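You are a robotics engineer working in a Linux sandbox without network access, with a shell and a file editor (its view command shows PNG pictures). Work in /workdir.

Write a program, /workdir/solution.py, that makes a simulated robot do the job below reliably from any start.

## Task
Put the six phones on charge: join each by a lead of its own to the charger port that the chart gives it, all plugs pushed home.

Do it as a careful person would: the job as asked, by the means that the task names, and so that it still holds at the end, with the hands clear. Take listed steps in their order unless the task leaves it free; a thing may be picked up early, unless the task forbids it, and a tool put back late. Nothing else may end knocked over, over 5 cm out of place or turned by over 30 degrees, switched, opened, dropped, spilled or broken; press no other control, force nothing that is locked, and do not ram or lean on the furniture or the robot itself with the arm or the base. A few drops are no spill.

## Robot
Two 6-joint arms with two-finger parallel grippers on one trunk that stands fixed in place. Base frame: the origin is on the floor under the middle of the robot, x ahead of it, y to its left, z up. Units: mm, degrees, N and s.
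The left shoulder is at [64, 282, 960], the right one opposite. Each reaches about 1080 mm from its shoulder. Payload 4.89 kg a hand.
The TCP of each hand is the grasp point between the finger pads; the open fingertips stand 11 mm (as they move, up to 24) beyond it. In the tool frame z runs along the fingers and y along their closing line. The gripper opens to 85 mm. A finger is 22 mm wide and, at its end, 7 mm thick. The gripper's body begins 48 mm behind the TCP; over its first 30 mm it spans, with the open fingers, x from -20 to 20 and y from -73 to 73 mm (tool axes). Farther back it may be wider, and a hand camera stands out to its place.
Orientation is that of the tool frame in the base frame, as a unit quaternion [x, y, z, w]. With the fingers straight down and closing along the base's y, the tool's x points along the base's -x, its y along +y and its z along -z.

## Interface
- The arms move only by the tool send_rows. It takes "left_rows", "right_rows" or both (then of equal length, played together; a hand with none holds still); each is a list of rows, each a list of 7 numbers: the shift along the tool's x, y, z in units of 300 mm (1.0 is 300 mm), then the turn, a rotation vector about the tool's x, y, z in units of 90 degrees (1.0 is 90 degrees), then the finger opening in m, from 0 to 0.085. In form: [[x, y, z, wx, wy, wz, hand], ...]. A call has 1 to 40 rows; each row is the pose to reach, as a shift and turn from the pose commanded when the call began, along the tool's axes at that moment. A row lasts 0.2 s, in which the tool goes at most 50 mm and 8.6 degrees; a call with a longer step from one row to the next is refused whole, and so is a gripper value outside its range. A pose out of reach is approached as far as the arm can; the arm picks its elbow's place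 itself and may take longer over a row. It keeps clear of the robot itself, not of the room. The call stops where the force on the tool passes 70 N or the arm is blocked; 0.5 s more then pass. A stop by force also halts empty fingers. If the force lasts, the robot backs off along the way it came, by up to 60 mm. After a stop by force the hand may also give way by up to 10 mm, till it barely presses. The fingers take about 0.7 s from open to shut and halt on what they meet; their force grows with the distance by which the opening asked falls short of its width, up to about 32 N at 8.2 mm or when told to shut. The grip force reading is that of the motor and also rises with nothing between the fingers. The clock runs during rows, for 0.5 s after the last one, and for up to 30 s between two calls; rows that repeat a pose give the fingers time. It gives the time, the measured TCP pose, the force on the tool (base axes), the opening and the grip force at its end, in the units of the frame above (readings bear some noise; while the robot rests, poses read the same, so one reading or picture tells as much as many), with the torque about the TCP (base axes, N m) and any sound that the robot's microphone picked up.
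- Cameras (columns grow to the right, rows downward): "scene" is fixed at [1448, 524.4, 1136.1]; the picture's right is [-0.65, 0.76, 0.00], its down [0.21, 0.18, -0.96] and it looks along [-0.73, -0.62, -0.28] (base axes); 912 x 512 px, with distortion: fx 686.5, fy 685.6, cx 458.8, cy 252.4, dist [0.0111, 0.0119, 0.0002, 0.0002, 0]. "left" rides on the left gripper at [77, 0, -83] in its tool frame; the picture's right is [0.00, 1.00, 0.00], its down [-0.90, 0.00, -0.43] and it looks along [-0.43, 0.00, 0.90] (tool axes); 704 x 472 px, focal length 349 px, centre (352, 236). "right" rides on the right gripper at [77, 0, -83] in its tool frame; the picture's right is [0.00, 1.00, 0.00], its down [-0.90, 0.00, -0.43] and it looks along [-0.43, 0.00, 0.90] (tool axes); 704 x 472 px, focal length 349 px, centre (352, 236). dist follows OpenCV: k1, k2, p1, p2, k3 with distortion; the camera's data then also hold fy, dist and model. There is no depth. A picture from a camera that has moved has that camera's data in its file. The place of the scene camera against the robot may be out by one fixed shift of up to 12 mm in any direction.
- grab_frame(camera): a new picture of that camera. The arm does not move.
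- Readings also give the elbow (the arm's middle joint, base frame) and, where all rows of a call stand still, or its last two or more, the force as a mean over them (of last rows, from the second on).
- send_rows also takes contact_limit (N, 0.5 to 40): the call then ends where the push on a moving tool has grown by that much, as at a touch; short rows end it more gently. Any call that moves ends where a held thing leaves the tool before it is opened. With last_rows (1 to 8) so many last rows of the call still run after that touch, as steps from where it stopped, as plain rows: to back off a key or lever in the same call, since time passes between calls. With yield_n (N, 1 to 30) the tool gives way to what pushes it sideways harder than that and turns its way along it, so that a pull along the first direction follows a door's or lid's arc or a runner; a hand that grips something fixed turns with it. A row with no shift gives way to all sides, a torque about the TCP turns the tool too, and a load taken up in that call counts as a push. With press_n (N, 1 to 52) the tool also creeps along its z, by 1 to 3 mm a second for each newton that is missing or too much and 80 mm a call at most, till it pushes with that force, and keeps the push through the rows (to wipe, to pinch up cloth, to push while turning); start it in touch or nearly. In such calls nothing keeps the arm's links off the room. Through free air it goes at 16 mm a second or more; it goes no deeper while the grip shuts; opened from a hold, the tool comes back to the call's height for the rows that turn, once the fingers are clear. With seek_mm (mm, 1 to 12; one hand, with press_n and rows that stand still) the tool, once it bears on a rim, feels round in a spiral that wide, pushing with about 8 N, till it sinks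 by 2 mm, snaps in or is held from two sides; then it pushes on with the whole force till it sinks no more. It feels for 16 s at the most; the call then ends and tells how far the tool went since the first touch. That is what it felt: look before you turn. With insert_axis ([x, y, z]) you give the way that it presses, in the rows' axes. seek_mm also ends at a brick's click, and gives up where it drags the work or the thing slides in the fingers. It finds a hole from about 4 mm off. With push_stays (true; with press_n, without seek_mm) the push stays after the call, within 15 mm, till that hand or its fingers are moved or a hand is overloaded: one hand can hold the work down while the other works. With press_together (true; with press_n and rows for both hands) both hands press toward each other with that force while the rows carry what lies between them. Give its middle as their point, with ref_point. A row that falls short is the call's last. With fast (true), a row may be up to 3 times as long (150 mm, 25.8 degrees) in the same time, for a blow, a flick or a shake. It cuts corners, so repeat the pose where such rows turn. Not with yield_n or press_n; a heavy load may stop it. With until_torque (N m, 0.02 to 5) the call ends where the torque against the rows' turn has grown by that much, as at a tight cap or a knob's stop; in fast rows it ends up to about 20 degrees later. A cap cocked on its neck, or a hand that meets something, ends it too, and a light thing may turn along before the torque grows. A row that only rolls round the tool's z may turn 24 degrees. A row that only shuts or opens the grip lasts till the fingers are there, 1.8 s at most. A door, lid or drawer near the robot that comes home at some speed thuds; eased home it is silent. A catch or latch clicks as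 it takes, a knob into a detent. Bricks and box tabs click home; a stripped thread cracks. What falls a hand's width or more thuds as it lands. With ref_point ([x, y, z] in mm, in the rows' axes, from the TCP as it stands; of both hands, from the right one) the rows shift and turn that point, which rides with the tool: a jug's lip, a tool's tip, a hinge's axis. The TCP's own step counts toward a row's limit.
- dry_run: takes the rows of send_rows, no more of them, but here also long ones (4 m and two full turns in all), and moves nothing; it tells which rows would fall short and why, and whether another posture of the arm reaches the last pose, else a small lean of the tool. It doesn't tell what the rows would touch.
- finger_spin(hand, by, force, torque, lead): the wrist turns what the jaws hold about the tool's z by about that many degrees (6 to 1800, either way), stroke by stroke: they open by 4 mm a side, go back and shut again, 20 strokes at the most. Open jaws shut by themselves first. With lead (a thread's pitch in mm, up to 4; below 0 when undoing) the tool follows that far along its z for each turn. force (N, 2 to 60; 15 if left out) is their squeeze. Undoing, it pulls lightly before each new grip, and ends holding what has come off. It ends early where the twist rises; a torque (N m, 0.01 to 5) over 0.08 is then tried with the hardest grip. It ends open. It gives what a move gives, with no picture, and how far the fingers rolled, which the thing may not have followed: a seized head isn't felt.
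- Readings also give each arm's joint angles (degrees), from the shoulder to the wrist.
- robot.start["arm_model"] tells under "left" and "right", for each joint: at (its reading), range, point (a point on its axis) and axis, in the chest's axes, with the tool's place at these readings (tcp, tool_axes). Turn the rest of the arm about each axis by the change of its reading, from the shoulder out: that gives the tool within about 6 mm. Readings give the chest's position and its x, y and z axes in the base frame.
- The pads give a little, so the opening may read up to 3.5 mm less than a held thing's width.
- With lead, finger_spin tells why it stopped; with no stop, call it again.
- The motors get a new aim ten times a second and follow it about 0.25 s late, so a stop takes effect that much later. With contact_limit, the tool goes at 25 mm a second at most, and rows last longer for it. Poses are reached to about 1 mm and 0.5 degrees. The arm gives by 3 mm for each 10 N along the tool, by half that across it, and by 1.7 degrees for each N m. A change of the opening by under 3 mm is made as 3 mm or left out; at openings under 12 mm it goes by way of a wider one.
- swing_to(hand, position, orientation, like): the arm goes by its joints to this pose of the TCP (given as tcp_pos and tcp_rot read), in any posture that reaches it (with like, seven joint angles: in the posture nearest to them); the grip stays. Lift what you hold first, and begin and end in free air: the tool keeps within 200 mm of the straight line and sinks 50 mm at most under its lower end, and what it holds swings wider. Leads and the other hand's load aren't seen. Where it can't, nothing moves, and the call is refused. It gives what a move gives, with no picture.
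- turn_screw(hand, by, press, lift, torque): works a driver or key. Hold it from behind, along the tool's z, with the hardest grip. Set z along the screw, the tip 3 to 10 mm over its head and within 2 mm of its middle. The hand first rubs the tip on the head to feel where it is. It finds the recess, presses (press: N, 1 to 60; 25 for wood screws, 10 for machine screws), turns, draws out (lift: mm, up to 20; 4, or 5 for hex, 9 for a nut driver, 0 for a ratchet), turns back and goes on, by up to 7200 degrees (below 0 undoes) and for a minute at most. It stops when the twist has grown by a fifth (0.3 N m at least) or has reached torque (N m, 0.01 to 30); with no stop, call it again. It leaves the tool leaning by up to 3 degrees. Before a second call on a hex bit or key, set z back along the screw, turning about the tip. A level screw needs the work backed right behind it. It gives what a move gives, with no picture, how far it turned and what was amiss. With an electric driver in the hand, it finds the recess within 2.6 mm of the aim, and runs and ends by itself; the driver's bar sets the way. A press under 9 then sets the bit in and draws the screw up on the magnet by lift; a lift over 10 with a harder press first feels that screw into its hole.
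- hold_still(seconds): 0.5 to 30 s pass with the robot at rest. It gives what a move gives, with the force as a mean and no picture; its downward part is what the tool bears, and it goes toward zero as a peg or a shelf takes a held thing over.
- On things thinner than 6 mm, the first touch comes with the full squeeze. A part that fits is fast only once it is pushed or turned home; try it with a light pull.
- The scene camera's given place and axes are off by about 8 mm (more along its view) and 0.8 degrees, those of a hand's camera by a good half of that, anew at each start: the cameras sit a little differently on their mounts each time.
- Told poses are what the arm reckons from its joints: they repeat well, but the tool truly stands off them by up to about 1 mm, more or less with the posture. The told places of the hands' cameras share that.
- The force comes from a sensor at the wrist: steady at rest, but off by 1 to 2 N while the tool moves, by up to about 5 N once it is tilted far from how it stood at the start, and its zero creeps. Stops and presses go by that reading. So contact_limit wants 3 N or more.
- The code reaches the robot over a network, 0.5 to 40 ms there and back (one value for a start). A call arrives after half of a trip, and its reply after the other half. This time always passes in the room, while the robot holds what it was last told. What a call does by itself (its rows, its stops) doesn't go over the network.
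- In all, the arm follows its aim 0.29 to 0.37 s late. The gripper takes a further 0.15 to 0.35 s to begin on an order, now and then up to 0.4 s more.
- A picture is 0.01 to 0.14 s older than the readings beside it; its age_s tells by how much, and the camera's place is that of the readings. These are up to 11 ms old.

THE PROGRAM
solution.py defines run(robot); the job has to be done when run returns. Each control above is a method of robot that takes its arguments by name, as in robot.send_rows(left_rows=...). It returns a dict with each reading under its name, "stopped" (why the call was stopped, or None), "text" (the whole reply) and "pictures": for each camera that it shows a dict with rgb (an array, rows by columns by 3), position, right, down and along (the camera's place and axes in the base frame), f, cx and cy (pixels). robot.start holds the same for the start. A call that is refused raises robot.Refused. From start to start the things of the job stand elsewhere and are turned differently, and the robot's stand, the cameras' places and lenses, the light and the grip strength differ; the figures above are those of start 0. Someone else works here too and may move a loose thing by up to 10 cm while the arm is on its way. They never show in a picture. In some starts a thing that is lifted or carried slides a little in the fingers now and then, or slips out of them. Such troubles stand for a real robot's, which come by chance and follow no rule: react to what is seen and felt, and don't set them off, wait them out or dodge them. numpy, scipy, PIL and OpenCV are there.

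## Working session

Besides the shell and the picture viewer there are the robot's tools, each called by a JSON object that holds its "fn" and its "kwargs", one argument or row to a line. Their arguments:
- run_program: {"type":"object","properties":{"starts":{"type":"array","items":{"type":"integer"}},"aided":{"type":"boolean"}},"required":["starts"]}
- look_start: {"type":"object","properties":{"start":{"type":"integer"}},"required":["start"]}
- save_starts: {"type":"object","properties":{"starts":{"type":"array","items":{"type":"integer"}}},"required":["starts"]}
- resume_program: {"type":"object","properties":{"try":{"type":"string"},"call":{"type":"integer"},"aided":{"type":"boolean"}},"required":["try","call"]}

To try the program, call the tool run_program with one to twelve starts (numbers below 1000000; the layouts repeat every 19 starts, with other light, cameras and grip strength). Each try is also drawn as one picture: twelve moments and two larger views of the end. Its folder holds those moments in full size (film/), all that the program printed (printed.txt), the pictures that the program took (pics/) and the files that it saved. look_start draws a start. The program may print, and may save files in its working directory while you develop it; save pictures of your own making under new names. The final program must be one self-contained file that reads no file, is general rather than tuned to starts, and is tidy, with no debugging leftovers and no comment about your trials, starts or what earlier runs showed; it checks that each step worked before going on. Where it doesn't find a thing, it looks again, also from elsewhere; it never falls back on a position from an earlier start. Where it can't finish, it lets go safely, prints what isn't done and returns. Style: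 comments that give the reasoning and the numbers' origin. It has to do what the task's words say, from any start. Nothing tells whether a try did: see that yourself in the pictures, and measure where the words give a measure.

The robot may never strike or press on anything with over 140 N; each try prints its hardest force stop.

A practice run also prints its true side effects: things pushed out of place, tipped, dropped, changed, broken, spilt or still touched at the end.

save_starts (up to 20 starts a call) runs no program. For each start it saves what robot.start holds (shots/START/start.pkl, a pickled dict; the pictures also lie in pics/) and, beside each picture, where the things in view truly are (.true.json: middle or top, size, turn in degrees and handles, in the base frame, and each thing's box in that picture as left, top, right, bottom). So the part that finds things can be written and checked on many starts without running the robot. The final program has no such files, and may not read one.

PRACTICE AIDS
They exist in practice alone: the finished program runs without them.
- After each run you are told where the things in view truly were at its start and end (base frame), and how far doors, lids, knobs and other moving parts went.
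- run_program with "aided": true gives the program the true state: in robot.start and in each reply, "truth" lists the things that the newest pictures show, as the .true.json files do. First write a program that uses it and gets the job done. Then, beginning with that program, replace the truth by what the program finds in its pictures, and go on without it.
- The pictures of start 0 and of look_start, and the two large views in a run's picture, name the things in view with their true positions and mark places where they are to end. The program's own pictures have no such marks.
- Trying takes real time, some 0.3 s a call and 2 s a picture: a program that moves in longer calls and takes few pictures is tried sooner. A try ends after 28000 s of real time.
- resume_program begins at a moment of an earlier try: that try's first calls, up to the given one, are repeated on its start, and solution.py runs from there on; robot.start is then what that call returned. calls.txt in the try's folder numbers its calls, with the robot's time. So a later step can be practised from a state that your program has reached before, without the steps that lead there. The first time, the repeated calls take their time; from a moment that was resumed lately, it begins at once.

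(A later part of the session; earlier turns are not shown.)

View /workdir/runs/041_start245/film.png

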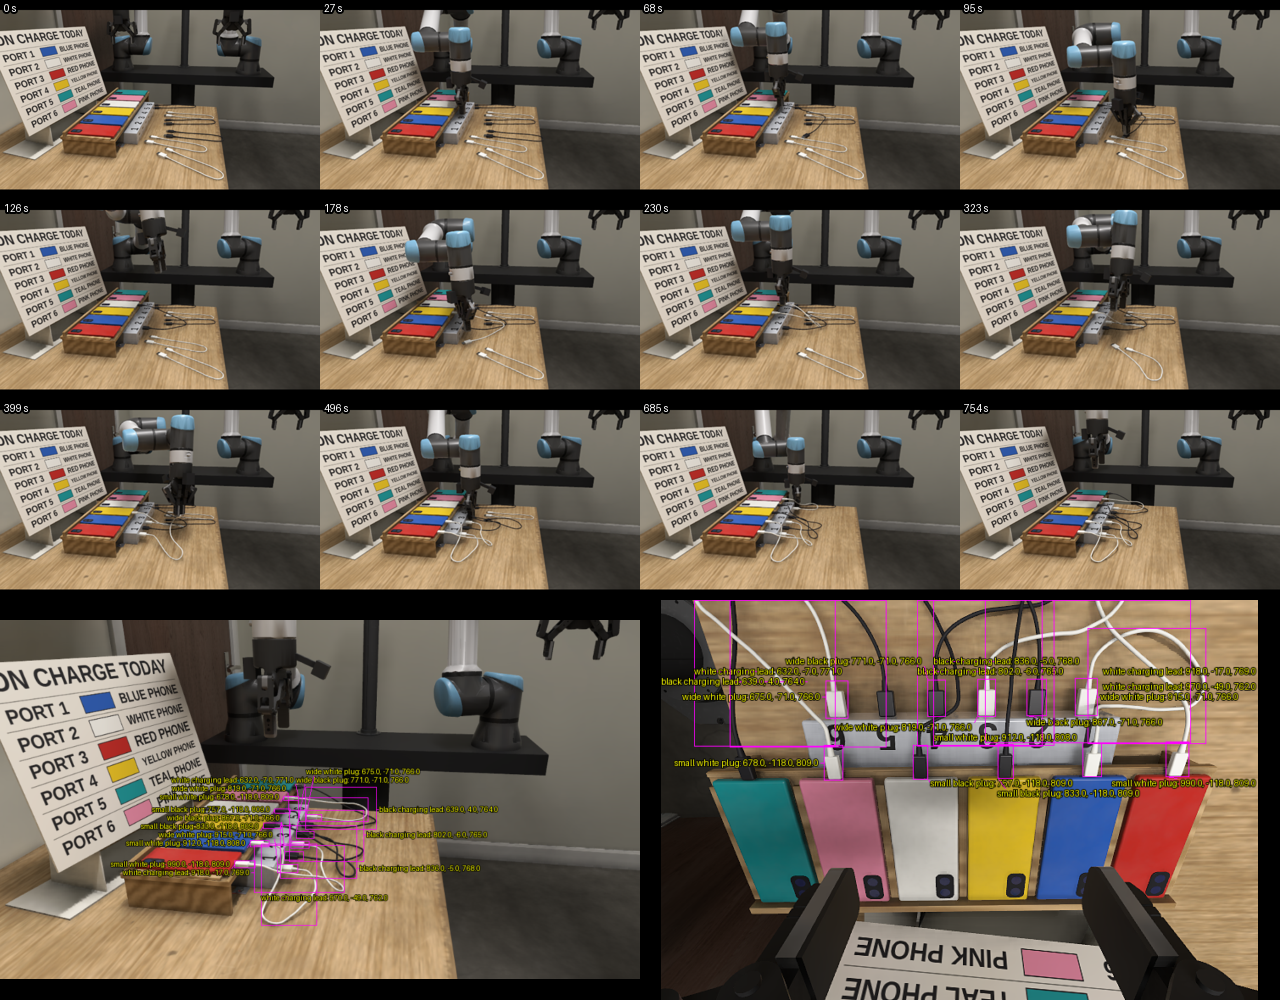

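```bash
cd /workdir && for s in 245 238 236 247; do echo == $s; grep -E "TROUBLE|^inspect|hang|evict" runs/041_start$s/log.txt | cut -c1-140; done
```

```text
== 245
    r 7 aim [795.7 -96.2 804.8] at [795.9 -95.7 809.3] F [-0.1 -0.2  1. ] gap 0.0 t 29.2 stopped in row 7 (right hand): the force on the too
    r 4 aim [928.8 -44.5 767.9] at [928.9 -44.6 773.5] F [-0.3  0.1  0.6] gap 0.0 t 182.4 stopped in row 4 (right hand): the force on the to
    r 4 aim [990.1  15.7 766. ] at [990.3  15.5 771.3] F [-1.5  0.4 -1. ] gap 0.0 t 264.7 stopped in row 4 (right hand): the force on the to
    r 4 aim [961.5 -15.5 767.5] at [962.1 -14.9 773.3] F [-0.7 -0.1 -2.4] gap 0.0 t 298.9 stopped in row 4 (right hand): the force on the to
inspect port 3 ww(820,-66,90 q0.89 z766.6 t0.0) 0.00 [(180.0, 90)]
inspect phone 6 from the robot sw(991,-116,91 q1.17 z810.2 t3.0) 0.39 [(-180.0, 89)]
inspect port 6 ww(676,-66,90 q0.81 z766.6 t0.0) 0.00 [(180.0, 90)]
inspect phone 2 from the robot sw(679,-115,89 q0.79 z810.2 t3.0) 0.39 [(180.0, 89)]
inspect port 1 ww(916,-66,90 q0.82 z766.6 t0.0) 0.00 [(180.0, 90)]
inspect phone 5 from the robot sw(913,-116,90 q0.87 z810.2 t3.0) 0.27 [(180.0, 91)]
inspect port 5 wb(724,-66,90 q0.85 z766.0 t-3.0) 0.27 []
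inspect phone 1 from the robot sb(600,-115,91 q0.55 z809.6 t0.0) 0.28 []
inspect port 4 wb(772,-66,90 q0.74 z766.6 t0.0) 0.00 [(180.0, 90)]
inspect phone 4 from the robot sb(835,-115,89 q0.86 z810.2 t3.0) 0.39 [(-180.0, 90)]
inspect port 2 wb(868,-66,90 q0.73 z764.7 t-9.0) 0.82 [(180.0, 90)]
inspect phone 3 from the robot sb(757,-115,88 q0.84 z810.2 t3.0) 0.62 [(179.0, 88)]
== 238
    r 7 aim [795.2 -96.  802.5] at [795.4 -96.1 807.3] F [0.1 0.1 0.8] gap 0.0 t 29.8 stopped in row 6 (right hand): the force on the tool c
    r 5 aim [892.2 -40.  764.8] at [892.  -39.8 769.9] F [0.4 0.  0.6] gap 0.0 t 142.5 stopped in row 5 (right hand): the force on the tool 
    r 4 aim [975.8 -20.7 764.5] at [976.6 -20.  769.4] F [0.2 0.8 1.5] gap 0.0 t 266.1 stopped in row 4 (right hand): the force on the tool 
    r 5 aim [1008.5  -18.5  764. ] at [1008.2  -18.8  769.2] F [0.3 1.5 2. ] gap 0.0 t 303.8 stopped in row 5 (right hand): the force on the
    r 4 aim [966.9 -46.  765.9] at [966.8 -45.9 771. ] F [0.5 0.7 1.5] gap 0.0 t 382.9 stopped in row 4 (right hand): the force on the tool 
    r 5 aim [948.5 -59.  766. ] at [948.2 -58.7 771.4] F [0.5 0.2 1.3] gap 0.0 t 417.4 stopped in row 5 (right hand): the force on the tool 
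    r 5 aim [581.2 -81.3 764. ] at [580.9 -81.4 764.1] F [ 1.  -0.4  0.7] gap 20.0 t 795.1 stopped in row 5 (right hand): the force on the t
inspect port 1 ww(915,-66,90 q0.80 z764.6 t0.0) 0.00 [(180.0, 90)]
inspect phone 5 from the robot sw(913,-116,88 q0.82 z807.6 t0.0) 0.56 [(178.0, 88)]
inspect port 2 ww(867,-66,90 q1.05 z764.0 t-3.0) 0.27 [(-180.0, 90)]
inspect phone 3 from the robot sw(756,-115,89 q0.77 z808.2 t3.0) 0.39 [(179.0, 89)]
inspect port 5 wb(723,-66,90 q0.82 z764.0 t-3.0) 0.27 []
inspect phone 1 from the robot sb(600,-115,91 q0.58 z807.6 t0.0) 0.28 []
inspect port 4 wb(771,-66,90 q0.79 z764.6 t0.0) 0.00 [(180.0, 90)]
inspect phone 4 from the robot sb(834,-115,89 q0.83 z807.6 t0.0) 0.28 [(-180.0, 90)]
inspect port 3 wb(819,-66,90 q0.70 z764.0 t-3.0) 0.27 [(180.0, 90)]
inspect phone 6 from the robot sb(991,-116,89 q0.55 z807.0 t-3.0) 0.39 [(180.0, 89)]
inspect port 6 ww(675,-66,89 q0.75 z765.2 t3.0) 0.39 [(180.0, 90)]
inspect phone 2 from the robot sw(678,-115,89 q0.77 z808.2 t3.0) 0.39 [(180.0, 88)]
== 236
    r 7 aim [793.6 -95.9 804.9] at [793.9 -95.7 808. ] F [0.8 0.5 0.9] gap 0.0 t 29.7 stopped in row 7 (right hand): the force on the tool c
    r 4 aim [788.4  18.5 765. ] at [788.   18.4 770.3] F [0.3 0.2 0.9] gap 0.0 t 84.2 stopped in row 4 (right hand): the force on the tool c
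    r 4 aim [899.3  15.3 765.6] at [899.5  15.7 771.4] F [0.2 0.5 1.3] gap 0.0 t 151.3 stopped in row 4 (right hand): the force on the tool 
    r 5 aim [901.1   5.7 765.5] at [900.9   5.9 771.4] F [ 0.2 -0.2  1.1] gap 0.0 t 184.2 stopped in row 5 (right hand): the force on the to
TROUBLE the small plug has slid back between the fingers
    r 7 aim [898.  -19.4 763.4] at [897.5 -19.  772.5] F [0.1 0.3 1.4] gap 11.9 t 297.9 stopped in row 7 (right hand): the force on the tool
    r 8 aim [ 833.3 -101.4  830. ] at [833.4 -98.3 832.9] F [0.2 1.  1.3] gap 11.9 t 349.8 stopped in row 8 (right hand): the force on the t
    r 11 aim [ 833.3 -101.4  830.1] at [852.6 -98.1 831.2] F [-0.2  1.5  1.5] gap 11.9 t 362.8 stopped in row 8 (right hand): the force on t
    r 11 aim [ 833.3 -101.4  829.8] at [821.2 -98.7 831.5] F [1.5 1.1 1.6] gap 11.9 t 376.3 stopped in row 9 (right hand): the force on the 
TROUBLE the plug does not go into phone 4 from the robot
    r 7 aim [897.9 -29.1 763.2] at [898.  -29.2 765.1] F [0.1 0.4 0.9] gap 11.9 t 385.1 stopped in row 7 (right hand): the force on the tool
    r 4 aim [935.8 -17.3 766.7] at [936.2 -17.7 772.2] F [1.1 0.9 0.5] gap 0.0 t 442.4 stopped in row 4 (right hand): the force on the tool 
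    r 4 aim [972.5 -40.8 765.2] at [973.4 -41.  770.1] F [ 0.5  1.6 -0.4] gap 0.0 t 510.9 stopped in row 4 (right hand): the force on the to
    r 5 aim [1006.5  -44.1  765.2] at [1006.7  -44.3  770.4] F [ 0.1  2.  -0.9] gap 0.0 t 539.5 stopped in row 5 (right hand): the force on 
    r 5 aim [965.3 -59.9 766.6] at [965.  -60.  771.9] F [0.3 2.4 0.4] gap 0.0 t 602.2 stopped in row 5 (right hand): the force on the tool 
    r 5 aim [947.1 -56.3 766.7] at [946.9 -56.3 772.2] F [0.1 0.4 0.8] gap 0.0 t 629.7 stopped in row 4 (right hand): the force on the tool 
    r 5 aim [941.9 -56.2 766.7] at [942.  -56.  772.2] F [1.1 0.9 1.2] gap 0.0 t 655.4 stopped in row 5 (right hand): the force on the tool 
    r 5 aim [924.1 -46.3 766.3] at [924.3 -45.8 769.9] F [0.6 0.2 1.6] gap 24.1 t 683.6 stopped in row 5 (right hand): the force on the tool
TROUBLE the fingers closed to 0.0 mm on the wide plug
    r 13 aim [ 826.9 -109.7  820.7] at [ 821.4 -109.8  831.1] F [0.9 2.2 0. ] gap 24.1 t 743.6 stopped in row 10 (right hand): the force on 
TROUBLE the way to the plug in phone 4 from the robot is barred
inspect port 6 ww(674,-66,90 q0.63 z765.3 t0.0) 0.00 [(180.0, 90)]
inspect phone 2 from the robot sw(677,-115,90 q0.65 z808.9 t3.0) 0.27 [(180.0, 89)]
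inspect port 1 ww(914,-66,90 q0.61 z765.3 t0.0) 0.00 [(180.0, 90)]
inspect phone 5 from the robot sw(911,-115,90 q0.68 z808.9 t3.0) 0.27 [(-180.0, 89)]
inspect port 2 ww(866,-66,89 q0.65 z765.3 t0.0) 0.28 [(180.0, 90)]
inspect phone 3 from the robot sw(755,-115,87 q0.64 z809.4 t6.0) 1.00 [(178.0, 89)]
inspect port 4 wb(770,-66,90 q0.56 z765.3 t0.0) 0.00 [(180.0, 90)]
inspect phone 4 from the robot sb(833,-118,89 q0.68 z808.3 t0.0) 0.28 [(-180.0, 90)]
inspect port 3 wb(818,-66,90 q0.64 z765.3 t0.0) 0.00 [(180.0, 90)]
inspect phone 6 from the robot sb(989,-116,90 q0.55 z808.3 t0.0) 0.00 [(-180.0, 90)]
inspect port 5 wb(722,-66,90 q0.58 z765.3 t0.0) 0.00 []
inspect phone 1 from the robot sb(599,-115,90 q0.52 z808.9 t3.0) 0.27 []
== 247
    r 7 aim [794.  -96.2 803.8] at [794.8 -96.1 807.9] F [-0.7  0.7  0.2] gap 0.0 t 29.9 stopped in row 7 (right hand): the force on the too
    r 5 aim [814.3 -34.  764.3] at [813.6 -34.  764.2] F [ 0.3  1.3 -0.1] gap 20.0 t 84.9 stopped in row 5 (right hand): the force on the to
    r 5 aim [999.1 -24.8 765.8] at [999.  -25.  770.8] F [ 0.4 -0.9  0.7] gap 0.0 t 218.9 stopped in row 5 (right hand): the force on the to
    r 5 aim [946.9  18.1 766.3] at [947.3  18.5 771.6] F [1.5 0.1 0.2] gap 0.0 t 259.9 stopped in row 5 (right hand): the force on the tool 
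    r 4 aim [932.3 -58.2 765.5] at [932.7 -58.2 770.7] F [1.5 0.  0.3] gap 0.0 t 294.1 stopped in row 4 (right hand): the force on the tool 
    r 5 aim [964.9 -50.9 766.5] at [964.5 -50.7 771.7] F [1.6 0.  0.3] gap 0.0 t 368.1 stopped in row 5 (right hand): the force on the tool 
    r 5 aim [943.8 -58.1 766.6] at [943.4 -57.8 771.9] F [0.7 0.8 1.4] gap 0.0 t 405.0 stopped in row 5 (right hand): the force on the tool 
TROUBLE the fingers closed to 0.0 mm on the wide plug
    r 4 aim [952.9 -68.3 766.6] at [953.3 -68.4 771.8] F [0.8 0.8 1. ] gap 0.0 t 473.2 stopped in row 4 (right hand): the force on the tool 
    r 37 aim [907.6 -40.4 775.5] at [953.3 -68.4 771.8] F [1.8 0.6 2.2] gap 0.0 t 474.8 stopped in row 5 (right hand): the force on the tool
    r 5 aim [931.6 -68.4 855.9] at [949.3 -67.7 792.4] F [0.6 1.8 1.1] gap 0.0 t 476.7 stopped in row 3 (right hand): the force on the tool 
    r 4 aim [953.3 -68.5 766.6] at [953.8 -68.3 771.8] F [1.  1.2 0.5] gap 0.0 t 500.4 stopped in row 4 (right hand): the force on the tool 
    r 37 aim [907.6 -40.4 775.5] at [953.3 -68.3 771.9] F [2.1 0.8 0.3] gap 0.0 t 502.0 stopped in row 5 (right hand): the force on the tool
    r 5 aim [931.7 -68.3 855.9] at [953.  -68.5 780. ] F [1.7 1.1 0.5] gap 0.0 t 503.4 stopped in row 3 (right hand): the force on the tool 
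    r 4 aim [951.3 -68.2 766.5] at [951.6 -68.  771.7] F [1.1 1.1 1.9] gap 0.0 t 527.0 stopped in row 4 (right hand): the force on the tool 
hang [814.1  81.8 743.1] [ 804.1   26.9 1192.8] True
    r 5 aim [747.   21.5 764.9] at [747.3  21.6 770.5] F [0.8 0.6 0.7] gap 0.0 t 761.0 stopped in row 4 (right hand): the force on the tool 
    r 4 aim [733.1   9.2 764.9] at [733.2   9.2 770.3] F [0.6 0.6 0.7] gap 0.0 t 785.3 stopped in row 4 (right hand): the force on the tool 
    r 5 aim [748.7   0.8 764.3] at [749.2   0.5 766.6] F [0.  0.1 2. ] gap 20.0 t 810.5 stopped in row 5 (right hand): the force on the tool
inspect port 1 ww(914,-66,90 q0.55 z764.6 t-3.0) 0.27 [(0.0, 90)]
inspect phone 5 from the robot sw(911,-116,90 q0.80 z808.8 t3.0) 0.27 [(180.0, 90)]
inspect port 2 ww(866,-66,90 q0.80 z765.2 t0.0) 0.00 [(180.0, 90)]
inspect phone 3 from the robot sw(755,-115,89 q0.73 z808.8 t3.0) 0.39 [(179.0, 89)]
inspect port 6 ww(674,-66,90 q0.76 z765.2 t0.0) 0.00 [(180.0, 90)]
inspect phone 2 from the robot sw(677,-116,89 q0.76 z808.8 t3.0) 0.39 [(180.0, 89)]
inspect port 3 wb(818,-66,90 q0.70 z765.2 t0.0) 0.00 [(180.0, 90)]
inspect phone 6 from the robot sb(989,-116,92 q0.50 z808.2 t0.0) 0.56 [(-180.0, 90)]
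inspect port 4 wb(770,-66,90 q0.68 z765.2 t0.0) 0.00 [(180.0, 90)]
inspect phone 4 from the robot sb(833,-116,90 q0.74 z809.3 t6.0) 0.55 [(-180.0, 90)]
inspect port 5 wb(722,-66,90 q0.70 z764.6 t-3.0) 0.27 []
inspect phone 1 from the robot sb(598,-117,92 q0.54 z807.6 t-3.0) 0.62 []
```

```bash
cd /workdir && sh dev/build.sh final && cp -r src dev/src_v11 && cp solution.py tmp/final_v11.py; wc solution.py; awk 'length>100' solution.py; grep -n -E "log\(|peek|truth|pickle|open\(|#D|print\(" solution.py; python -m pyflakes solution.py 2>&1 | head; cat src/35_chart.py; python -c "print([s%19 for s in range(3000,3019)])"
```

```text
  2281  15848 122589 solution.py
247:    red, green, blue = np.moveaxis(np.log(np.asarray(rgb, np.float32) + 6.0), -1, 0)
372:    maps = [np.log(view.rgb.max(2).astype(np.float32) + 4) for view in views]
684:        whiteness = np.clip((np.log(bright / of_bare_wood(bright)) + 0.35) / 0.45, 0, 1)
2279:            print('Stopped:', failure)
2281:    print('Not done: ' + '; '.join(missing) if missing else 'All six phones are on charge.')
python3.13: No module named pyflakes


# ---------------------------------------------------------------------------------- the chart

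class Chart:
    """The board behind the rack, as the plane that most of the features there lie in."""

    SWATCH, ROW_PITCHES = (66.0, 28.0), (36.0, 48.0)  # its fields as measured, some 40 mm apart
    MARGINS = (236.0, 76.0)  # from the middle of the first field to the near edge and to the top

    def __init__(self, features, station):
        across, ahead, height = station.local(features).T
        behind = -ahead - CHARGER_AHEAD - PHONE_LENGTH
        points = features[(abs(across) < 400) & (behind > 15) & (behind < 400)
                          & (height > PHONE_TOP)]
        if len(points) < 15:
            raise Trouble('no chart is seen behind the rack')
        # Of 400 planes through three features each, the fullest that faces the leads is kept.
        trios = points[np.random.default_rng(0).integers(len(points), size=(400, 3))]
        normals = np.cross(trios[:, 1] - trios[:, 0], trios[:, 2] - trios[:, 0])
        normals /= np.linalg.norm(normals, axis=1, keepdims=True) + 1e-9
        fitting = abs(((points - trios[:, :1]) * normals[:, None]).sum(2)) < 3.0
        facing = abs(normals @ station.ahead) > 0.7
        points = points[fitting[np.argmax(fitting.sum(1) * facing)]]
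        self.middle = points.mean(0)
        normal = np.linalg.svd(points - self.middle, full_matrices=False)[2][2]
        self.normal = normal * np.sign(normal @ station.ahead)
        self.across = np.cross(self.normal, UP) / np.linalg.norm(np.cross(self.normal, UP))
        self.down = np.cross(self.normal, self.across)
        self.corner = None  # at the top of the edge next to the robot; found by `read`
        log('chart', len(points), self.middle, self.normal * 100, points.min(0), points.max(0))  #D

    def clears(self, elbow, wrist):
        """Whether a forearm keeps off the board.  Its tube is 76 mm thick, and the housing of the
        wrist's first joint stands out by up to 70 mm; 10 mm are added for errors."""
        beyond = np.linspace(elbow, wrist, 40) - self.corner
        outside = np.maximum(-beyond @ np.column_stack([self.across, self.down]), 0)
        apart = np.hypot(np.maximum(beyond @ self.normal, 0), np.linalg.norm(outside, axis=1))
        return apart.min() > 48 and apart[-1] > 80

    def read(self, view, phones):
        """For each row from the top the phone whose colour it shows, and the paper's colour.

        `phones` holds the phones' colours.  None is returned unless this picture shows six even
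        fields, one under the other, of which each is clearly like one of the phones.
        """
        step = 2.0
        span = np.arange(-300, 300, step)
        places = grid(self.middle, self.across, self.down, span, span)
        rgb = view.sample(places)
        seen = view.sample(places, view.clear_of_open_fingers()) > 250
        near = rgb[seen & (np.linalg.norm(places - self.middle, axis=2) < 80)]
        if len(near) < 200:
            return None
        paper = np.median(near[near.min(1) > np.median(near.min(1))], 0)
        hue = (tints(rgb) - tints(paper))[..., 1:]
        coloured = (np.clip(np.linalg.norm(hue, axis=2) / 0.3, 0, 1) * seen).astype(np.float32)
        width, height = (int(length / step) for length in self.SWATCH)
        # The column of fields is a comb of six colourful bars with paper around them.
        columns = []
        for pitch in np.arange(*self.ROW_PITCHES):
            tops = 3 + (np.arange(6) * pitch / step).round().astype(int)
            comb = np.zeros((tops[-1] + height + 3, width + 8), np.float32)
            for top in tops:
                comb[top:top + height, 4:-4] = 1
            comb = np.where(comb > 0, 1 / comb.sum(), -1 / (comb == 0).sum()).astype(np.float32)
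            scores = cv2.matchTemplate(coloured, comb, cv2.TM_CCORR)
            peaks = np.argwhere((scores == cv2.dilate(scores, np.ones((15, 15)))) & (scores > 0.3))
            columns += [(scores[row, column], [
                np.s_[row + top + 3:row + top + height - 3, column + 9:column + width - 1]
                for top in tops]) for row, column in peaks]
        phone_hues = (tints(phones) - tints(paper))[:, 1:]
        bright = rgb.max(2)
        for _, boxes in sorted(columns, key=lambda column: -column[0]):
            # Lettering is colourful at its edges too, but not of an even brightness.
            if all(seen[box].mean() > 0.9 and bright[box].std() < 0.15 * bright[box].mean()
                   for box in boxes):
                hues = np.array([np.median(hue[box], (0, 1)) for box in boxes])
                unlike = np.linalg.norm(hues[:, None] - phone_hues[None], axis=2)
                order = unlike.argmin(1)
                log('chart rows', _, (boxes[5][0].start - boxes[0][0].start) * 0.4, order, unlike[range(6), order] * 10, np.sort(unlike, 1)[:, 1] * 10, paper)  #D
                if len(set(order)) == 6:
                    self.corner = (places[boxes[0]].mean((0, 1)) - self.MARGINS[0] * self.across
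                                   - self.MARGINS[1] * self.down)
                    return order, paper
        return None


def phone_colours(view, station):
    """The colours of the phones' backs, from the robot's side of the rack outward."""
    colours = []
    for slot in range(6):
        front = station.at((slot - 2.5) * PHONE_PITCH, -CHARGER_AHEAD, PHONE_TOP)
        patch = grid(front, station.across, -station.ahead, range(-20, 21, 2), range(15, 70, 2))
        colours.append(np.median(view.sample(patch), (0, 1)))
    return np.array(colours)


def first_port_is_nearest(view, station):
    """Whether the numbers on the charger's top rise away from the robot.  Half way up, a 1 is
    only a stem, with less than half the ink of a 6."""
    inks = []
    for slot in (0, 5):
        front = station.at((slot - 2.5) * PORT_PITCH, 0, CHARGER_TOP)
        label = view.sample(grid(front, station.across, -station.ahead, np.arange(-16, 16, 0.5),
                                 np.arange(11, 20, 0.5))).mean(2)
        inks.append((label < 0.6 * np.percentile(label, 80)).mean())
    log('inks', np.array(inks) * 100)  #D
    return inks[0] < inks[1]
[17, 18, 0, 1, 2, 3, 4, 5, 6, 7, 8, 9, 10, 11, 12, 13, 14, 15, 16]
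```

{"fn": "run_program", "kwargs": {
  "starts": [3000,3001,3002,3003,3004,3005,3006,3007,3008,3009,3010,3011],
  "aided": false
}}

```text
start 3000: the program ran to its end; ended at 762 s after 393 calls; force stops 0; side effects: none; picture: runs/042_start3000/film.png
truly, at the start (base frame, mm): white charging lead middle [1032.0, 120.0, 742.0]; wide white plug middle [996.0, 13.0, 744.0], turned 152.0 degrees; small white plug middle [963.0, 31.0, 743.0], turned 152.0 degrees; black charging lead middle [857.0, 129.0, 742.0]; wide black plug middle [874.0, 17.0, 744.0], turned 179.0 degrees; small black plug middle [836.0, 18.0, 743.0], turned 179.0 degrees; white charging lead middle [926.0, 70.0, 742.0]; wide white plug middle [926.0, -42.0, 744.0], turned 170.0 degrees; small white plug middle [888.0, -36.0, 743.0], turned 170.0 degrees; black charging lead middle [736.0, 107.0, 742.0]; wide black plug middle [776.0, 1.0, 744.0], turned -169.0 degrees; small black plug middle [739.0, -6.0, 743.0], turned -169.0 degrees; white charging lead middle [680.0, 101.0, 742.0]; wide white plug middle [696.0, -10.0, 744.0], turned 178.0 degrees; small white plug middle [658.0, -9.0, 743.0], turned 178.0 degrees; black charging lead middle [571.0, 24.0, 742.0]
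truly, at the end (base frame, mm): white charging lead middle [970.0, -40.0, 762.0]; wide white plug middle [915.0, -71.0, 766.0], turned 180.0 degrees; small white plug middle [912.0, -118.0, 809.0], turned 180.0 degrees; black charging lead middle [803.0, -4.0, 765.0]; wide black plug middle [867.0, -71.0, 766.0], turned 180.0 degrees; small black plug middle [757.0, -118.0, 809.0], turned 179.0 degrees; white charging lead middle [918.0, -16.0, 769.0]; wide white plug middle [819.0, -71.0, 766.0], turned 180.0 degrees; small white plug middle [990.0, -118.0, 809.0], turned -180.0 degrees; black charging lead middle [835.0, -5.0, 769.0]; wide black plug middle [771.0, -71.0, 766.0], turned 180.0 degrees; small black plug middle [833.0, -118.0, 809.0], turned -180.0 degrees; white charging lead middle [632.0, -7.0, 771.0]; wide white plug middle [675.0, -71.0, 766.0], turned 180.0 degrees; small white plug middle [678.0, -118.0, 809.0], turned 180.0 degrees; black charging lead middle [639.0, 4.0, 765.0]
All six phones are on charge.

start 3001: the program ran to its end; ended at 818 s after 392 calls; force stops 0; side effects: none; picture: runs/042_start3001/film.png
truly, at the start (base frame, mm): white charging lead middle [1017.0, 58.0, 742.0]; wide white plug middle [1036.0, -53.0, 744.0], turned 180.0 degrees; small white plug middle [997.0, -53.0, 743.0], turned 180.0 degrees; black charging lead middle [848.0, 143.0, 744.0]; wide black plug middle [911.0, 51.0, 744.0], turned -163.0 degrees; small black plug middle [878.0, 34.0, 743.0], turned -160.0 degrees; white charging lead middle [821.0, 131.0, 743.0]; wide white plug middle [832.0, 19.0, 744.0], turned 176.0 degrees; small white plug middle [794.0, 21.0, 743.0], turned 176.0 degrees; black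 charging lead middle [741.0, 81.0, 742.0]; wide black plug middle [768.0, -28.0, 744.0], turned -175.0 degrees; small black plug middle [731.0, -31.0, 743.0], turned -175.0 degrees; white charging lead middle [687.0, 98.0, 743.0]; wide white plug middle [696.0, -16.0, 744.0], turned 175.0 degrees; small white plug middle [658.0, -10.0, 743.0], turned 173.0 degrees; black charging lead middle [653.0, 163.0, 742.0]
truly, at the end (base frame, mm): white charging lead middle [870.0, -8.0, 765.0]; wide white plug middle [915.0, -71.0, 766.0], turned 180.0 degrees; small white plug middle [912.0, -118.0, 809.0], turned 180.0 degrees; black charging lead middle [897.0, -31.0, 798.0]; wide black plug middle [819.0, -71.0, 766.0], turned 180.0 degrees; small black plug middle [990.0, -118.0, 809.0], turned -180.0 degrees; white charging lead middle [838.0, -29.0, 801.0]; wide white plug middle [867.0, -70.0, 766.0], turned -180.0 degrees; small white plug middle [757.0, -118.0, 809.0], turned 179.0 degrees; black charging lead middle [828.0, 3.0, 789.0]; wide black plug middle [771.0, -71.0, 766.0], turned 180.0 degrees; small black plug middle [833.0, -118.0, 809.0], turned -180.0 degrees; white charging lead middle [650.0, -4.0, 764.0]; wide white plug middle [675.0, -71.0, 766.0], turned 180.0 degrees; small white plug middle [678.0, -118.0, 809.0], turned 180.0 degrees; black charging lead middle [645.0, -2.0, 767.0]
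All six phones are on charge.

start 3002: the program ran to its end; ended at 1183 s after 576 calls; force stops 0; side effects: none; picture: runs/042_start3002/film.png
truly, at the start (base frame, mm): white charging lead middle [959.0, 71.0, 743.0]; wide white plug middle [1016.0, -26.0, 744.0], turned -160.0 degrees; small white plug middle [985.0, -38.0, 743.0], turned -156.0 degrees; black charging lead middle [918.0, 75.0, 743.0]; wide black plug middle [933.0, -40.0, 744.0], turned -174.0 degrees; small black plug middle [888.0, -30.0, 743.0], turned 176.0 degrees; white charging lead middle [819.0, 74.0, 743.0]; wide white plug middle [851.0, -33.0, 744.0], turned -174.0 degrees; small white plug middle [817.0, -38.0, 743.0], turned -178.0 degrees; black charging lead middle [786.0, 133.0, 743.0]; wide black plug middle [790.0, 19.0, 745.0], turned 170.0 degrees; small black plug middle [754.0, 27.0, 743.0], turned 171.0 degrees; white charging lead middle [724.0, 67.0, 742.0]; wide white plug middle [737.0, -45.0, 744.0], turned 177.0 degrees; small white plug middle [699.0, -43.0, 743.0], turned 177.0 degrees; black charging lead middle [669.0, 177.0, 741.0]
truly, at the end (base frame, mm): white charging lead middle [873.0, -32.0, 776.0]; wide white plug middle [915.0, -69.0, 766.0], turned 180.0 degrees; small white plug middle [912.0, -118.0, 809.0], turned 0.0 degrees; black charging lead middle [912.0, -42.0, 781.0]; wide black plug middle [819.0, -70.0, 766.0], turned -180.0 degrees; small black plug middle [990.0, -118.0, 809.0], turned 180.0 degrees; white charging lead middle [799.0, -5.0, 763.0]; wide white plug middle [867.0, -70.0, 766.0], turned -180.0 degrees; small white plug middle [757.0, -118.0, 809.0], turned 179.0 degrees; black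 charging lead middle [838.0, -6.0, 768.0]; wide black plug middle [771.0, -71.0, 766.0], turned 180.0 degrees; small black plug middle [833.0, -118.0, 809.0], turned -180.0 degrees; white charging lead middle [621.0, -24.0, 764.0]; wide white plug middle [675.0, -71.0, 766.0], turned -180.0 degrees; small white plug middle [678.0, -118.0, 809.0], turned 180.0 degrees; black charging lead middle [647.0, -12.0, 768.0]
All six phones are on charge.

start 3003: the program ran to its end; ended at 613 s after 315 calls; force stops 0; side effects: none; picture: runs/042_start3003/film.png
truly, at the start (base frame, mm): white charging lead middle [968.0, 90.0, 743.0]; wide white plug middle [1025.0, -8.0, 744.0], turned -162.0 degrees; small white plug middle [982.0, -22.0, 743.0], turned -164.0 degrees; black charging lead middle [977.0, 25.0, 743.0]; wide black plug middle [981.0, -89.0, 744.0], turned 170.0 degrees; small black plug middle [944.0, -81.0, 743.0], turned 179.0 degrees; white charging lead middle [866.0, 73.0, 743.0]; wide white plug middle [854.0, -34.0, 744.0], turned 161.0 degrees; small white plug middle [809.0, -30.0, 743.0], turned 152.0 degrees; black charging lead middle [838.0, 22.0, 742.0]; wide black plug middle [798.0, -77.0, 744.0], turned 147.0 degrees; small black plug middle [761.0, -66.0, 743.0], turned 151.0 degrees; white charging lead middle [689.0, 49.0, 742.0]; wide white plug middle [719.0, -60.0, 744.0], turned -174.0 degrees; small white plug middle [681.0, -63.0, 743.0], turned -174.0 degrees; black charging lead middle [613.0, 19.0, 742.0]
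truly, at the end (base frame, mm): white charging lead middle [909.0, -51.0, 779.0]; wide white plug middle [915.0, -120.0, 766.0], turned 180.0 degrees; small white plug middle [912.0, -168.0, 809.0], turned 180.0 degrees; black charging lead middle [906.0, -63.0, 780.0]; wide black plug middle [819.0, -121.0, 766.0], turned 180.0 degrees; small black plug middle [989.0, -168.0, 809.0], turned -180.0 degrees; white charging lead middle [789.0, -62.0, 761.0]; wide white plug middle [867.0, -120.0, 766.0], turned -180.0 degrees; small white plug middle [757.0, -168.0, 809.0], turned 179.0 degrees; black charging lead middle [835.0, -56.0, 764.0]; wide black plug middle [771.0, -121.0, 766.0], turned -180.0 degrees; small black plug middle [833.0, -168.0, 809.0], turned -180.0 degrees; white charging lead middle [645.0, -53.0, 766.0]; wide white plug middle [675.0, -121.0, 766.0], turned 180.0 degrees; small white plug middle [678.0, -168.0, 809.0], turned 180.0 degrees; black charging lead middle [637.0, -45.0, 767.0]
All six phones are on charge.

start 3004: the program ran to its end; ended at 628 s after 322 calls; force stops 0; side effects: none; picture: runs/042_start3004/film.png
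truly, at the start (base frame, mm): white charging lead middle [1011.0, 48.0, 742.0]; wide white plug middle [1017.0, -64.0, 744.0], turned 173.0 degrees; small white plug middle [980.0, -60.0, 743.0], turned 173.0 degrees; black charging lead middle [830.0, 67.0, 742.0]; wide black plug middle [912.0, -10.0, 744.0], turned -143.0 degrees; small black plug middle [882.0, -33.0, 743.0], turned -143.0 degrees; white charging lead middle [857.0, 26.0, 745.0]; wide white plug middle [862.0, -85.0, 744.0], turned 173.0 degrees; small white plug middle [824.0, -80.0, 743.0], turned 173.0 degrees; black charging lead middle [778.0, 78.0, 743.0]; wide black plug middle [772.0, -35.0, 744.0], turned 168.0 degrees; small black plug middle [735.0, -27.0, 743.0], turned 168.0 degrees; white charging lead middle [681.0, 23.0, 742.0]; wide white plug middle [706.0, -87.0, 744.0], turned -177.0 degrees; small white plug middle [668.0, -89.0, 743.0], turned -177.0 degrees; black charging lead middle [592.0, 49.0, 742.0]
truly, at the end (base frame, mm): white charging lead middle [880.0, -48.0, 775.0]; wide white plug middle [915.0, -121.0, 766.0], turned 180.0 degrees; small white plug middle [911.0, -168.0, 809.0], turned 180.0 degrees; black charging lead middle [895.0, -74.0, 783.0]; wide black plug middle [819.0, -121.0, 766.0], turned 180.0 degrees; small black plug middle [990.0, -168.0, 809.0], turned -180.0 degrees; white charging lead middle [814.0, -50.0, 766.0]; wide white plug middle [867.0, -120.0, 766.0], turned 180.0 degrees; small white plug middle [756.0, -168.0, 809.0], turned 180.0 degrees; black charging lead middle [832.0, -49.0, 774.0]; wide black plug middle [771.0, -121.0, 766.0], turned 180.0 degrees; small black plug middle [833.0, -168.0, 809.0], turned -180.0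 degrees; white charging lead middle [646.0, -52.0, 767.0]; wide white plug middle [675.0, -121.0, 766.0], turned 180.0 degrees; small white plug middle [678.0, -168.0, 809.0], turned 180.0 degrees; black charging lead middle [638.0, -45.0, 767.0]
All six phones are on charge.

start 3005: the program ran to its end; ended at 686 s after 348 calls; force stops 0; side effects: none; picture: runs/042_start3005/film.png
truly, at the start (base frame, mm): white charging lead middle [967.0, 76.0, 743.0]; wide white plug middle [1035.0, -13.0, 744.0], turned -155.0 degrees; small white plug middle [1001.0, -32.0, 743.0], turned -153.0 degrees; black charging lead middle [953.0, 125.0, 743.0]; wide black plug middle [927.0, 4.0, 744.0], turned 158.0 degrees; small black plug middle [891.0, 45.0, 743.0], turned 167.0 degrees; white charging lead middle [830.0, 113.0, 742.0]; wide white plug middle [845.0, 1.0, 744.0], turned 178.0 degrees; small white plug middle [807.0, 3.0, 743.0], turned 178.0 degrees; black charging lead middle [737.0, 84.0, 742.0]; wide black plug middle [773.0, -23.0, 744.0], turned -171.0 degrees; small black plug middle [736.0, -28.0, 743.0], turned -171.0 degrees; white charging lead middle [669.0, 100.0, 742.0]; wide white plug middle [700.0, -8.0, 744.0], turned -174.0 degrees; small white plug middle [662.0, -12.0, 743.0], turned -174.0 degrees; black charging lead middle [570.0, 140.0, 741.0]
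truly, at the end (base frame, mm): white charging lead middle [913.0, 3.0, 763.0]; wide white plug middle [915.0, -70.0, 766.0], turned 180.0 degrees; small white plug middle [913.0, -118.0, 809.0], turned 179.0 degrees; black charging lead middle [912.0, -18.0, 771.0]; wide black plug middle [819.0, -71.0, 766.0], turned 180.0 degrees; small black plug middle [990.0, -118.0, 809.0], turned 180.0 degrees; white charging lead middle [801.0, -4.0, 765.0]; wide white plug middle [867.0, -70.0, 766.0], turned 180.0 degrees; small white plug middle [757.0, -118.0, 809.0], turned 180.0 degrees; black charging lead middle [835.0, -4.0, 770.0]; wide black plug middle [771.0, -71.0, 766.0], turned -180.0 degrees; small black plug middle [833.0, -118.0, 809.0], turned -180.0 degrees; white charging lead middle [628.0, -11.0, 769.0]; wide white plug middle [675.0, -71.0, 766.0], turned -180.0 degrees; small white plug middle [678.0, -118.0, 809.0], turned -180.0 degrees; black charging lead middle [641.0, 5.0, 766.0]
All six phones are on charge.

start 3006: the program ran to its end; ended at 703 s after 356 calls; force stops 0; side effects: none; picture: runs/042_start3006/film.png
truly, at the start (base frame, mm): white charging lead middle [1032.0, -73.0, 742.0]; wide white plug middle [1059.0, -183.0, 744.0], turned -176.0 degrees; small white plug middle [1021.0, -185.0, 743.0], turned -176.0 degrees; black charging lead middle [953.0, 16.0, 742.0]; wide black plug middle [909.0, -88.0, 744.0], turned 147.0 degrees; small black plug middle [877.0, -67.0, 743.0], turned 147.0 degrees; white charging lead middle [805.0, -17.0, 742.0]; wide white plug middle [847.0, -119.0, 744.0], turned -171.0 degrees; small white plug middle [814.0, -132.0, 743.0], turned -172.0 degrees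; black charging lead middle [763.0, -13.0, 743.0]; wide black plug middle [767.0, -127.0, 744.0], turned 178.0 degrees; small black plug middle [732.0, -118.0, 743.0], turned 169.0 degrees; white charging lead middle [688.0, -25.0, 742.0]; wide white plug middle [690.0, -138.0, 744.0], turned 172.0 degrees; small white plug middle [653.0, -132.0, 743.0], turned 172.0 degrees; black charging lead middle [563.0, 26.0, 742.0]
truly, at the end (base frame, mm): white charging lead middle [924.0, -93.0, 773.0]; wide white plug middle [915.0, -171.0, 766.0], turned 180.0 degrees; small white plug middle [912.0, -218.0, 809.0], turned 180.0 degrees; black charging lead middle [910.0, -114.0, 780.0]; wide black plug middle [819.0, -171.0, 766.0], turned -180.0 degrees; small black plug middle [990.0, -218.0, 809.0], turned -180.0 degrees; white charging lead middle [804.0, -105.0, 766.0]; wide white plug middle [867.0, -171.0, 766.0], turned 180.0 degrees; small white plug middle [757.0, -218.0, 809.0], turned 179.0 degrees; black charging lead middle [835.0, -104.0, 769.0]; wide black plug middle [771.0, -171.0, 766.0], turned -180.0 degrees; small black plug middle [834.0, -218.0, 809.0], turned -180.0 degrees; white charging lead middle [623.0, -119.0, 770.0]; wide white plug middle [675.0, -171.0, 766.0], turned 180.0 degrees; small white plug middle [678.0, -218.0, 809.0], turned 180.0 degrees; black charging lead middle [640.0, -95.0, 765.0]
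All six phones are on charge.

start 3007: the program ran to its end; ended at 751 s after 376 calls; force stops 0; side effects: none; picture: runs/042_start3007/film.png
truly, at the start (base frame, mm): white charging lead middle [947.0, 153.0, 742.0]; wide white plug middle [958.0, 41.0, 744.0], turned 176.0 degrees; small white plug middle [920.0, 44.0, 743.0], turned 176.0 degrees; black charging lead middle [876.0, 76.0, 746.0]; wide black plug middle [937.0, -16.0, 744.0], turned -156.0 degrees; small black plug middle [903.0, -31.0, 743.0], turned -156.0 degrees; white charging lead middle [869.0, 92.0, 742.0]; wide white plug middle [863.0, -20.0, 744.0], turned 167.0 degrees; small white plug middle [826.0, -12.0, 743.0], turned 167.0 degrees; black charging lead middle [742.0, 102.0, 743.0]; wide black plug middle [777.0, -10.0, 744.0], turned -167.0 degrees; small black plug middle [739.0, -4.0, 743.0], turned -168.0 degrees; white charging lead middle [690.0, 122.0, 742.0]; wide white plug middle [691.0, 19.0, 744.0], turned 164.0 degrees; small white plug middle [657.0, 6.0, 743.0], turned 172.0 degrees; black charging lead middle [607.0, 77.0, 742.0]
truly, at the end (base frame, mm): white charging lead middle [884.0, -4.0, 766.0]; wide white plug middle [915.0, -71.0, 766.0], turned 180.0 degrees; small white plug middle [912.0, -118.0, 809.0], turned 179.0 degrees; black charging lead middle [901.0, -27.0, 773.0]; wide black plug middle [819.0, -71.0, 766.0], turned 180.0 degrees; small black plug middle [989.0, -118.0, 809.0], turned -180.0 degrees; white charging lead middle [796.0, -6.0, 767.0]; wide white plug middle [867.0, -71.0, 766.0], turned -180.0 degrees; small white plug middle [757.0, -118.0, 809.0], turned 179.0 degrees; black charging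 lead middle [785.0, 1.0, 769.0]; wide black plug middle [771.0, -71.0, 766.0], turned 180.0 degrees; small black plug middle [834.0, -118.0, 809.0], turned -180.0 degrees; white charging lead middle [695.0, -2.0, 769.0]; wide white plug middle [675.0, -71.0, 766.0], turned 180.0 degrees; small white plug middle [677.0, -118.0, 809.0], turned -180.0 degrees; black charging lead middle [643.0, 6.0, 769.0]
All six phones are on charge.

start 3008: the program ran to its end; ended at 658 s after 339 calls; force stops 0; side effects: none; picture: runs/042_start3008/film.png
truly, at the start (base frame, mm): white charging lead middle [935.0, 124.0, 741.0]; wide white plug middle [956.0, 13.0, 744.0], turned -179.0 degrees; small white plug middle [918.0, 13.0, 743.0], turned -179.0 degrees; black charging lead middle [939.0, 30.0, 743.0]; wide black plug middle [946.0, -81.0, 744.0], turned 176.0 degrees; small black plug middle [908.0, -78.0, 743.0], turned 176.0 degrees; white charging lead middle [827.0, 74.0, 742.0]; wide white plug middle [836.0, -39.0, 744.0], turned 175.0 degrees; small white plug middle [798.0, -35.0, 743.0], turned 175.0 degrees; black charging lead middle [752.0, 21.0, 742.0]; wide black plug middle [782.0, -88.0, 744.0], turned -175.0 degrees; small black plug middle [744.0, -91.0, 743.0], turned -175.0 degrees; white charging lead middle [667.0, 73.0, 742.0]; wide white plug middle [713.0, -33.0, 744.0], turned -164.0 degrees; small white plug middle [674.0, -36.0, 743.0], turned -169.0 degrees; black charging lead middle [603.0, 123.0, 742.0]
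truly, at the end (base frame, mm): white charging lead middle [871.0, -63.0, 761.0]; wide white plug middle [915.0, -121.0, 766.0], turned 180.0 degrees; small white plug middle [911.0, -168.0, 809.0], turned -180.0 degrees; black charging lead middle [917.0, -68.0, 768.0]; wide black plug middle [819.0, -121.0, 766.0], turned 180.0 degrees; small black plug middle [990.0, -168.0, 809.0], turned -180.0 degrees; white charging lead middle [796.0, -58.0, 763.0]; wide white plug middle [867.0, -120.0, 766.0], turned -180.0 degrees; small white plug middle [756.0, -168.0, 809.0], turned 180.0 degrees; black charging lead middle [802.0, -51.0, 765.0]; wide black plug middle [771.0, -121.0, 766.0], turned 180.0 degrees; small black plug middle [833.0, -168.0, 809.0], turned -180.0 degrees; white charging lead middle [624.0, -68.0, 765.0]; wide white plug middle [675.0, -121.0, 766.0], turned 180.0 degrees; small white plug middle [677.0, -168.0, 809.0], turned -180.0 degrees; black charging lead middle [641.0, -44.0, 766.0]
All six phones are on charge.

start 3009: the program ran to its end; ended at 705 s after 354 calls; force stops 0; side effects: none; picture: runs/042_start3009/film.png
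truly, at the start (base frame, mm): white charging lead middle [1023.0, 164.0, 742.0]; wide white plug middle [992.0, 55.0, 744.0], turned 154.0 degrees; small white plug middle [958.0, 72.0, 743.0], turned 154.0 degrees; black charging lead middle [912.0, 112.0, 742.0]; wide black plug middle [940.0, 2.0, 744.0], turned -175.0 degrees; small black plug middle [902.0, -1.0, 743.0], turned -175.0 degrees; white charging lead middle [853.0, 97.0, 742.0]; wide white plug middle [866.0, -15.0, 744.0], turned 177.0 degrees; small white plug middle [828.0, -13.0, 743.0], turned 177.0 degrees; black charging lead middle [739.0, 81.0, 742.0]; wide black plug middle [782.0, -24.0, 744.0], turned -168.0 degrees; small black plug middle [745.0, -32.0, 743.0], turned -168.0 degrees; white charging lead middle [656.0, 129.0, 742.0]; wide white plug middle [690.0, 21.0, 744.0], turned -172.0 degrees; small white plug middle [652.0, 16.0, 743.0], turned -172.0 degrees; black charging lead middle [593.0, 97.0, 742.0]
truly, at the end (base frame, mm): white charging lead middle [965.0, -30.0, 762.0]; wide white plug middle [915.0, -71.0, 766.0], turned 180.0 degrees; small white plug middle [912.0, -118.0, 809.0], turned 180.0 degrees; black charging lead middle [919.0, -17.0, 768.0]; wide black plug middle [819.0, -71.0, 766.0], turned 180.0 degrees; small black plug middle [990.0, -118.0, 809.0], turned -180.0 degrees; white charging lead middle [796.0, -8.0, 762.0]; wide white plug middle [867.0, -71.0, 766.0], turned -180.0 degrees; small white plug middle [756.0, -118.0, 809.0], turned 180.0 degrees; black charging lead middle [767.0, -19.0, 762.0]; wide black plug middle [771.0, -71.0, 766.0], turned 180.0 degrees; small black plug middle [833.0, -118.0, 809.0], turned -180.0 degrees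; white charging lead middle [646.0, -2.0, 766.0]; wide white plug middle [675.0, -71.0, 766.0], turned 180.0 degrees; small white plug middle [678.0, -118.0, 809.0], turned 180.0 degrees; black charging lead middle [637.0, 5.0, 767.0]
All six phones are on charge.

start 3010: the program ran to its end; ended at 1215 s after 591 calls; force stops 0; side effects: none; picture: runs/042_start3010/film.png
truly, at the start (base frame, mm): white charging lead middle [1009.0, 63.0, 742.0]; wide white plug middle [1014.0, -49.0, 744.0], turned 173.0 degrees; small white plug middle [976.0, -44.0, 743.0], turned 173.0 degrees; black charging lead middle [867.0, 116.0, 743.0]; wide black plug middle [934.0, 25.0, 744.0], turned -155.0 degrees; small black plug middle [900.0, 8.0, 744.0], turned -152.0 degrees; white charging lead middle [880.0, 108.0, 744.0]; wide white plug middle [836.0, 6.0, 744.0], turned 154.0 degrees; small white plug middle [804.0, 25.0, 743.0], turned 146.0 degrees; black charging lead middle [775.0, 91.0, 742.0]; wide black plug middle [785.0, -25.0, 744.0], turned -176.0 degrees; small black plug middle [765.0, -13.0, 743.0], turned -172.0 degrees; white charging lead middle [716.0, 96.0, 743.0]; wide white plug middle [709.0, -16.0, 744.0], turned 170.0 degrees; small white plug middle [673.0, -9.0, 743.0], turned 164.0 degrees; black charging lead middle [668.0, 109.0, 742.0]
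truly, at the end (base frame, mm): white charging lead middle [860.0, -20.0, 765.0]; wide white plug middle [915.0, -71.0, 766.0], turned 180.0 degrees; small white plug middle [912.0, -118.0, 809.0], turned 180.0 degrees; black charging lead middle [917.0, -14.0, 770.0]; wide black plug middle [819.0, -71.0, 766.0], turned 180.0 degrees; small black plug middle [990.0, -118.0, 809.0], turned 180.0 degrees; white charging lead middle [806.0, -4.0, 764.0]; wide white plug middle [867.0, -70.0, 766.0], turned 180.0 degrees; small white plug middle [757.0, -118.0, 809.0], turned 178.0 degrees; black charging lead middle [826.0, 4.0, 771.0]; wide black plug middle [771.0, -71.0, 766.0], turned -180.0 degrees; small black plug middle [833.0, -118.0, 809.0], turned -180.0 degrees; white charging lead middle [648.0, 0.0, 767.0]; wide white plug middle [675.0, -71.0, 766.0], turned 180.0 degrees; small white plug middle [677.0, -118.0, 809.0], turned 180.0 degrees; black charging lead middle [639.0, 5.0, 767.0]
All six phones are on charge.

start 3011: the program ran to its end; ended at 869 s after 429 calls; force stops 0; side effects: none; picture: runs/042_start3011/film.png
truly, at the start (base frame, mm): white charging lead middle [1034.0, 58.0, 742.0]; wide white plug middle [1049.0, -54.0, 744.0], turned 178.0 degrees; small white plug middle [1011.0, -53.0, 743.0], turned 178.0 degrees; black charging lead middle [837.0, 131.0, 742.0]; wide black plug middle [874.0, 24.0, 744.0], turned -171.0 degrees; small black plug middle [836.0, 18.0, 743.0], turned -171.0 degrees; white charging lead middle [828.0, 80.0, 743.0]; wide white plug middle [844.0, -30.0, 744.0], turned -178.0 degrees; small white plug middle [806.0, -31.0, 743.0], turned -178.0 degrees; black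 charging lead middle [750.0, 90.0, 742.0]; wide black plug middle [769.0, -21.0, 744.0], turned -180.0 degrees; small black plug middle [731.0, -21.0, 743.0], turned -180.0 degrees; white charging lead middle [664.0, 137.0, 742.0]; wide white plug middle [701.0, 30.0, 744.0], turned -171.0 degrees; small white plug middle [663.0, 24.0, 743.0], turned -171.0 degrees; black charging lead middle [580.0, 106.0, 742.0]
truly, at the end (base frame, mm): white charging lead middle [867.0, -19.0, 765.0]; wide white plug middle [915.0, -71.0, 766.0], turned 180.0 degrees; small white plug middle [912.0, -118.0, 809.0], turned -180.0 degrees; black charging lead middle [875.0, -28.0, 771.0]; wide black plug middle [819.0, -71.0, 766.0], turned 180.0 degrees; small black plug middle [990.0, -118.0, 809.0], turned -180.0 degrees; white charging lead middle [821.0, -1.0, 765.0]; wide white plug middle [867.0, -70.0, 766.0], turned 180.0 degrees; small white plug middle [757.0, -118.0, 809.0], turned 178.0 degrees; black charging lead middle [835.0, -1.0, 777.0]; wide black plug middle [771.0, -71.0, 766.0], turned 180.0 degrees; small black plug middle [833.0, -118.0, 809.0], turned -180.0 degrees; white charging lead middle [646.0, -2.0, 766.0]; wide white plug middle [675.0, -70.0, 766.0], turned 180.0 degrees; small white plug middle [678.0, -118.0, 809.0], turned 180.0 degrees; black charging lead middle [638.0, 5.0, 767.0]
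All six phones are on charge.
```

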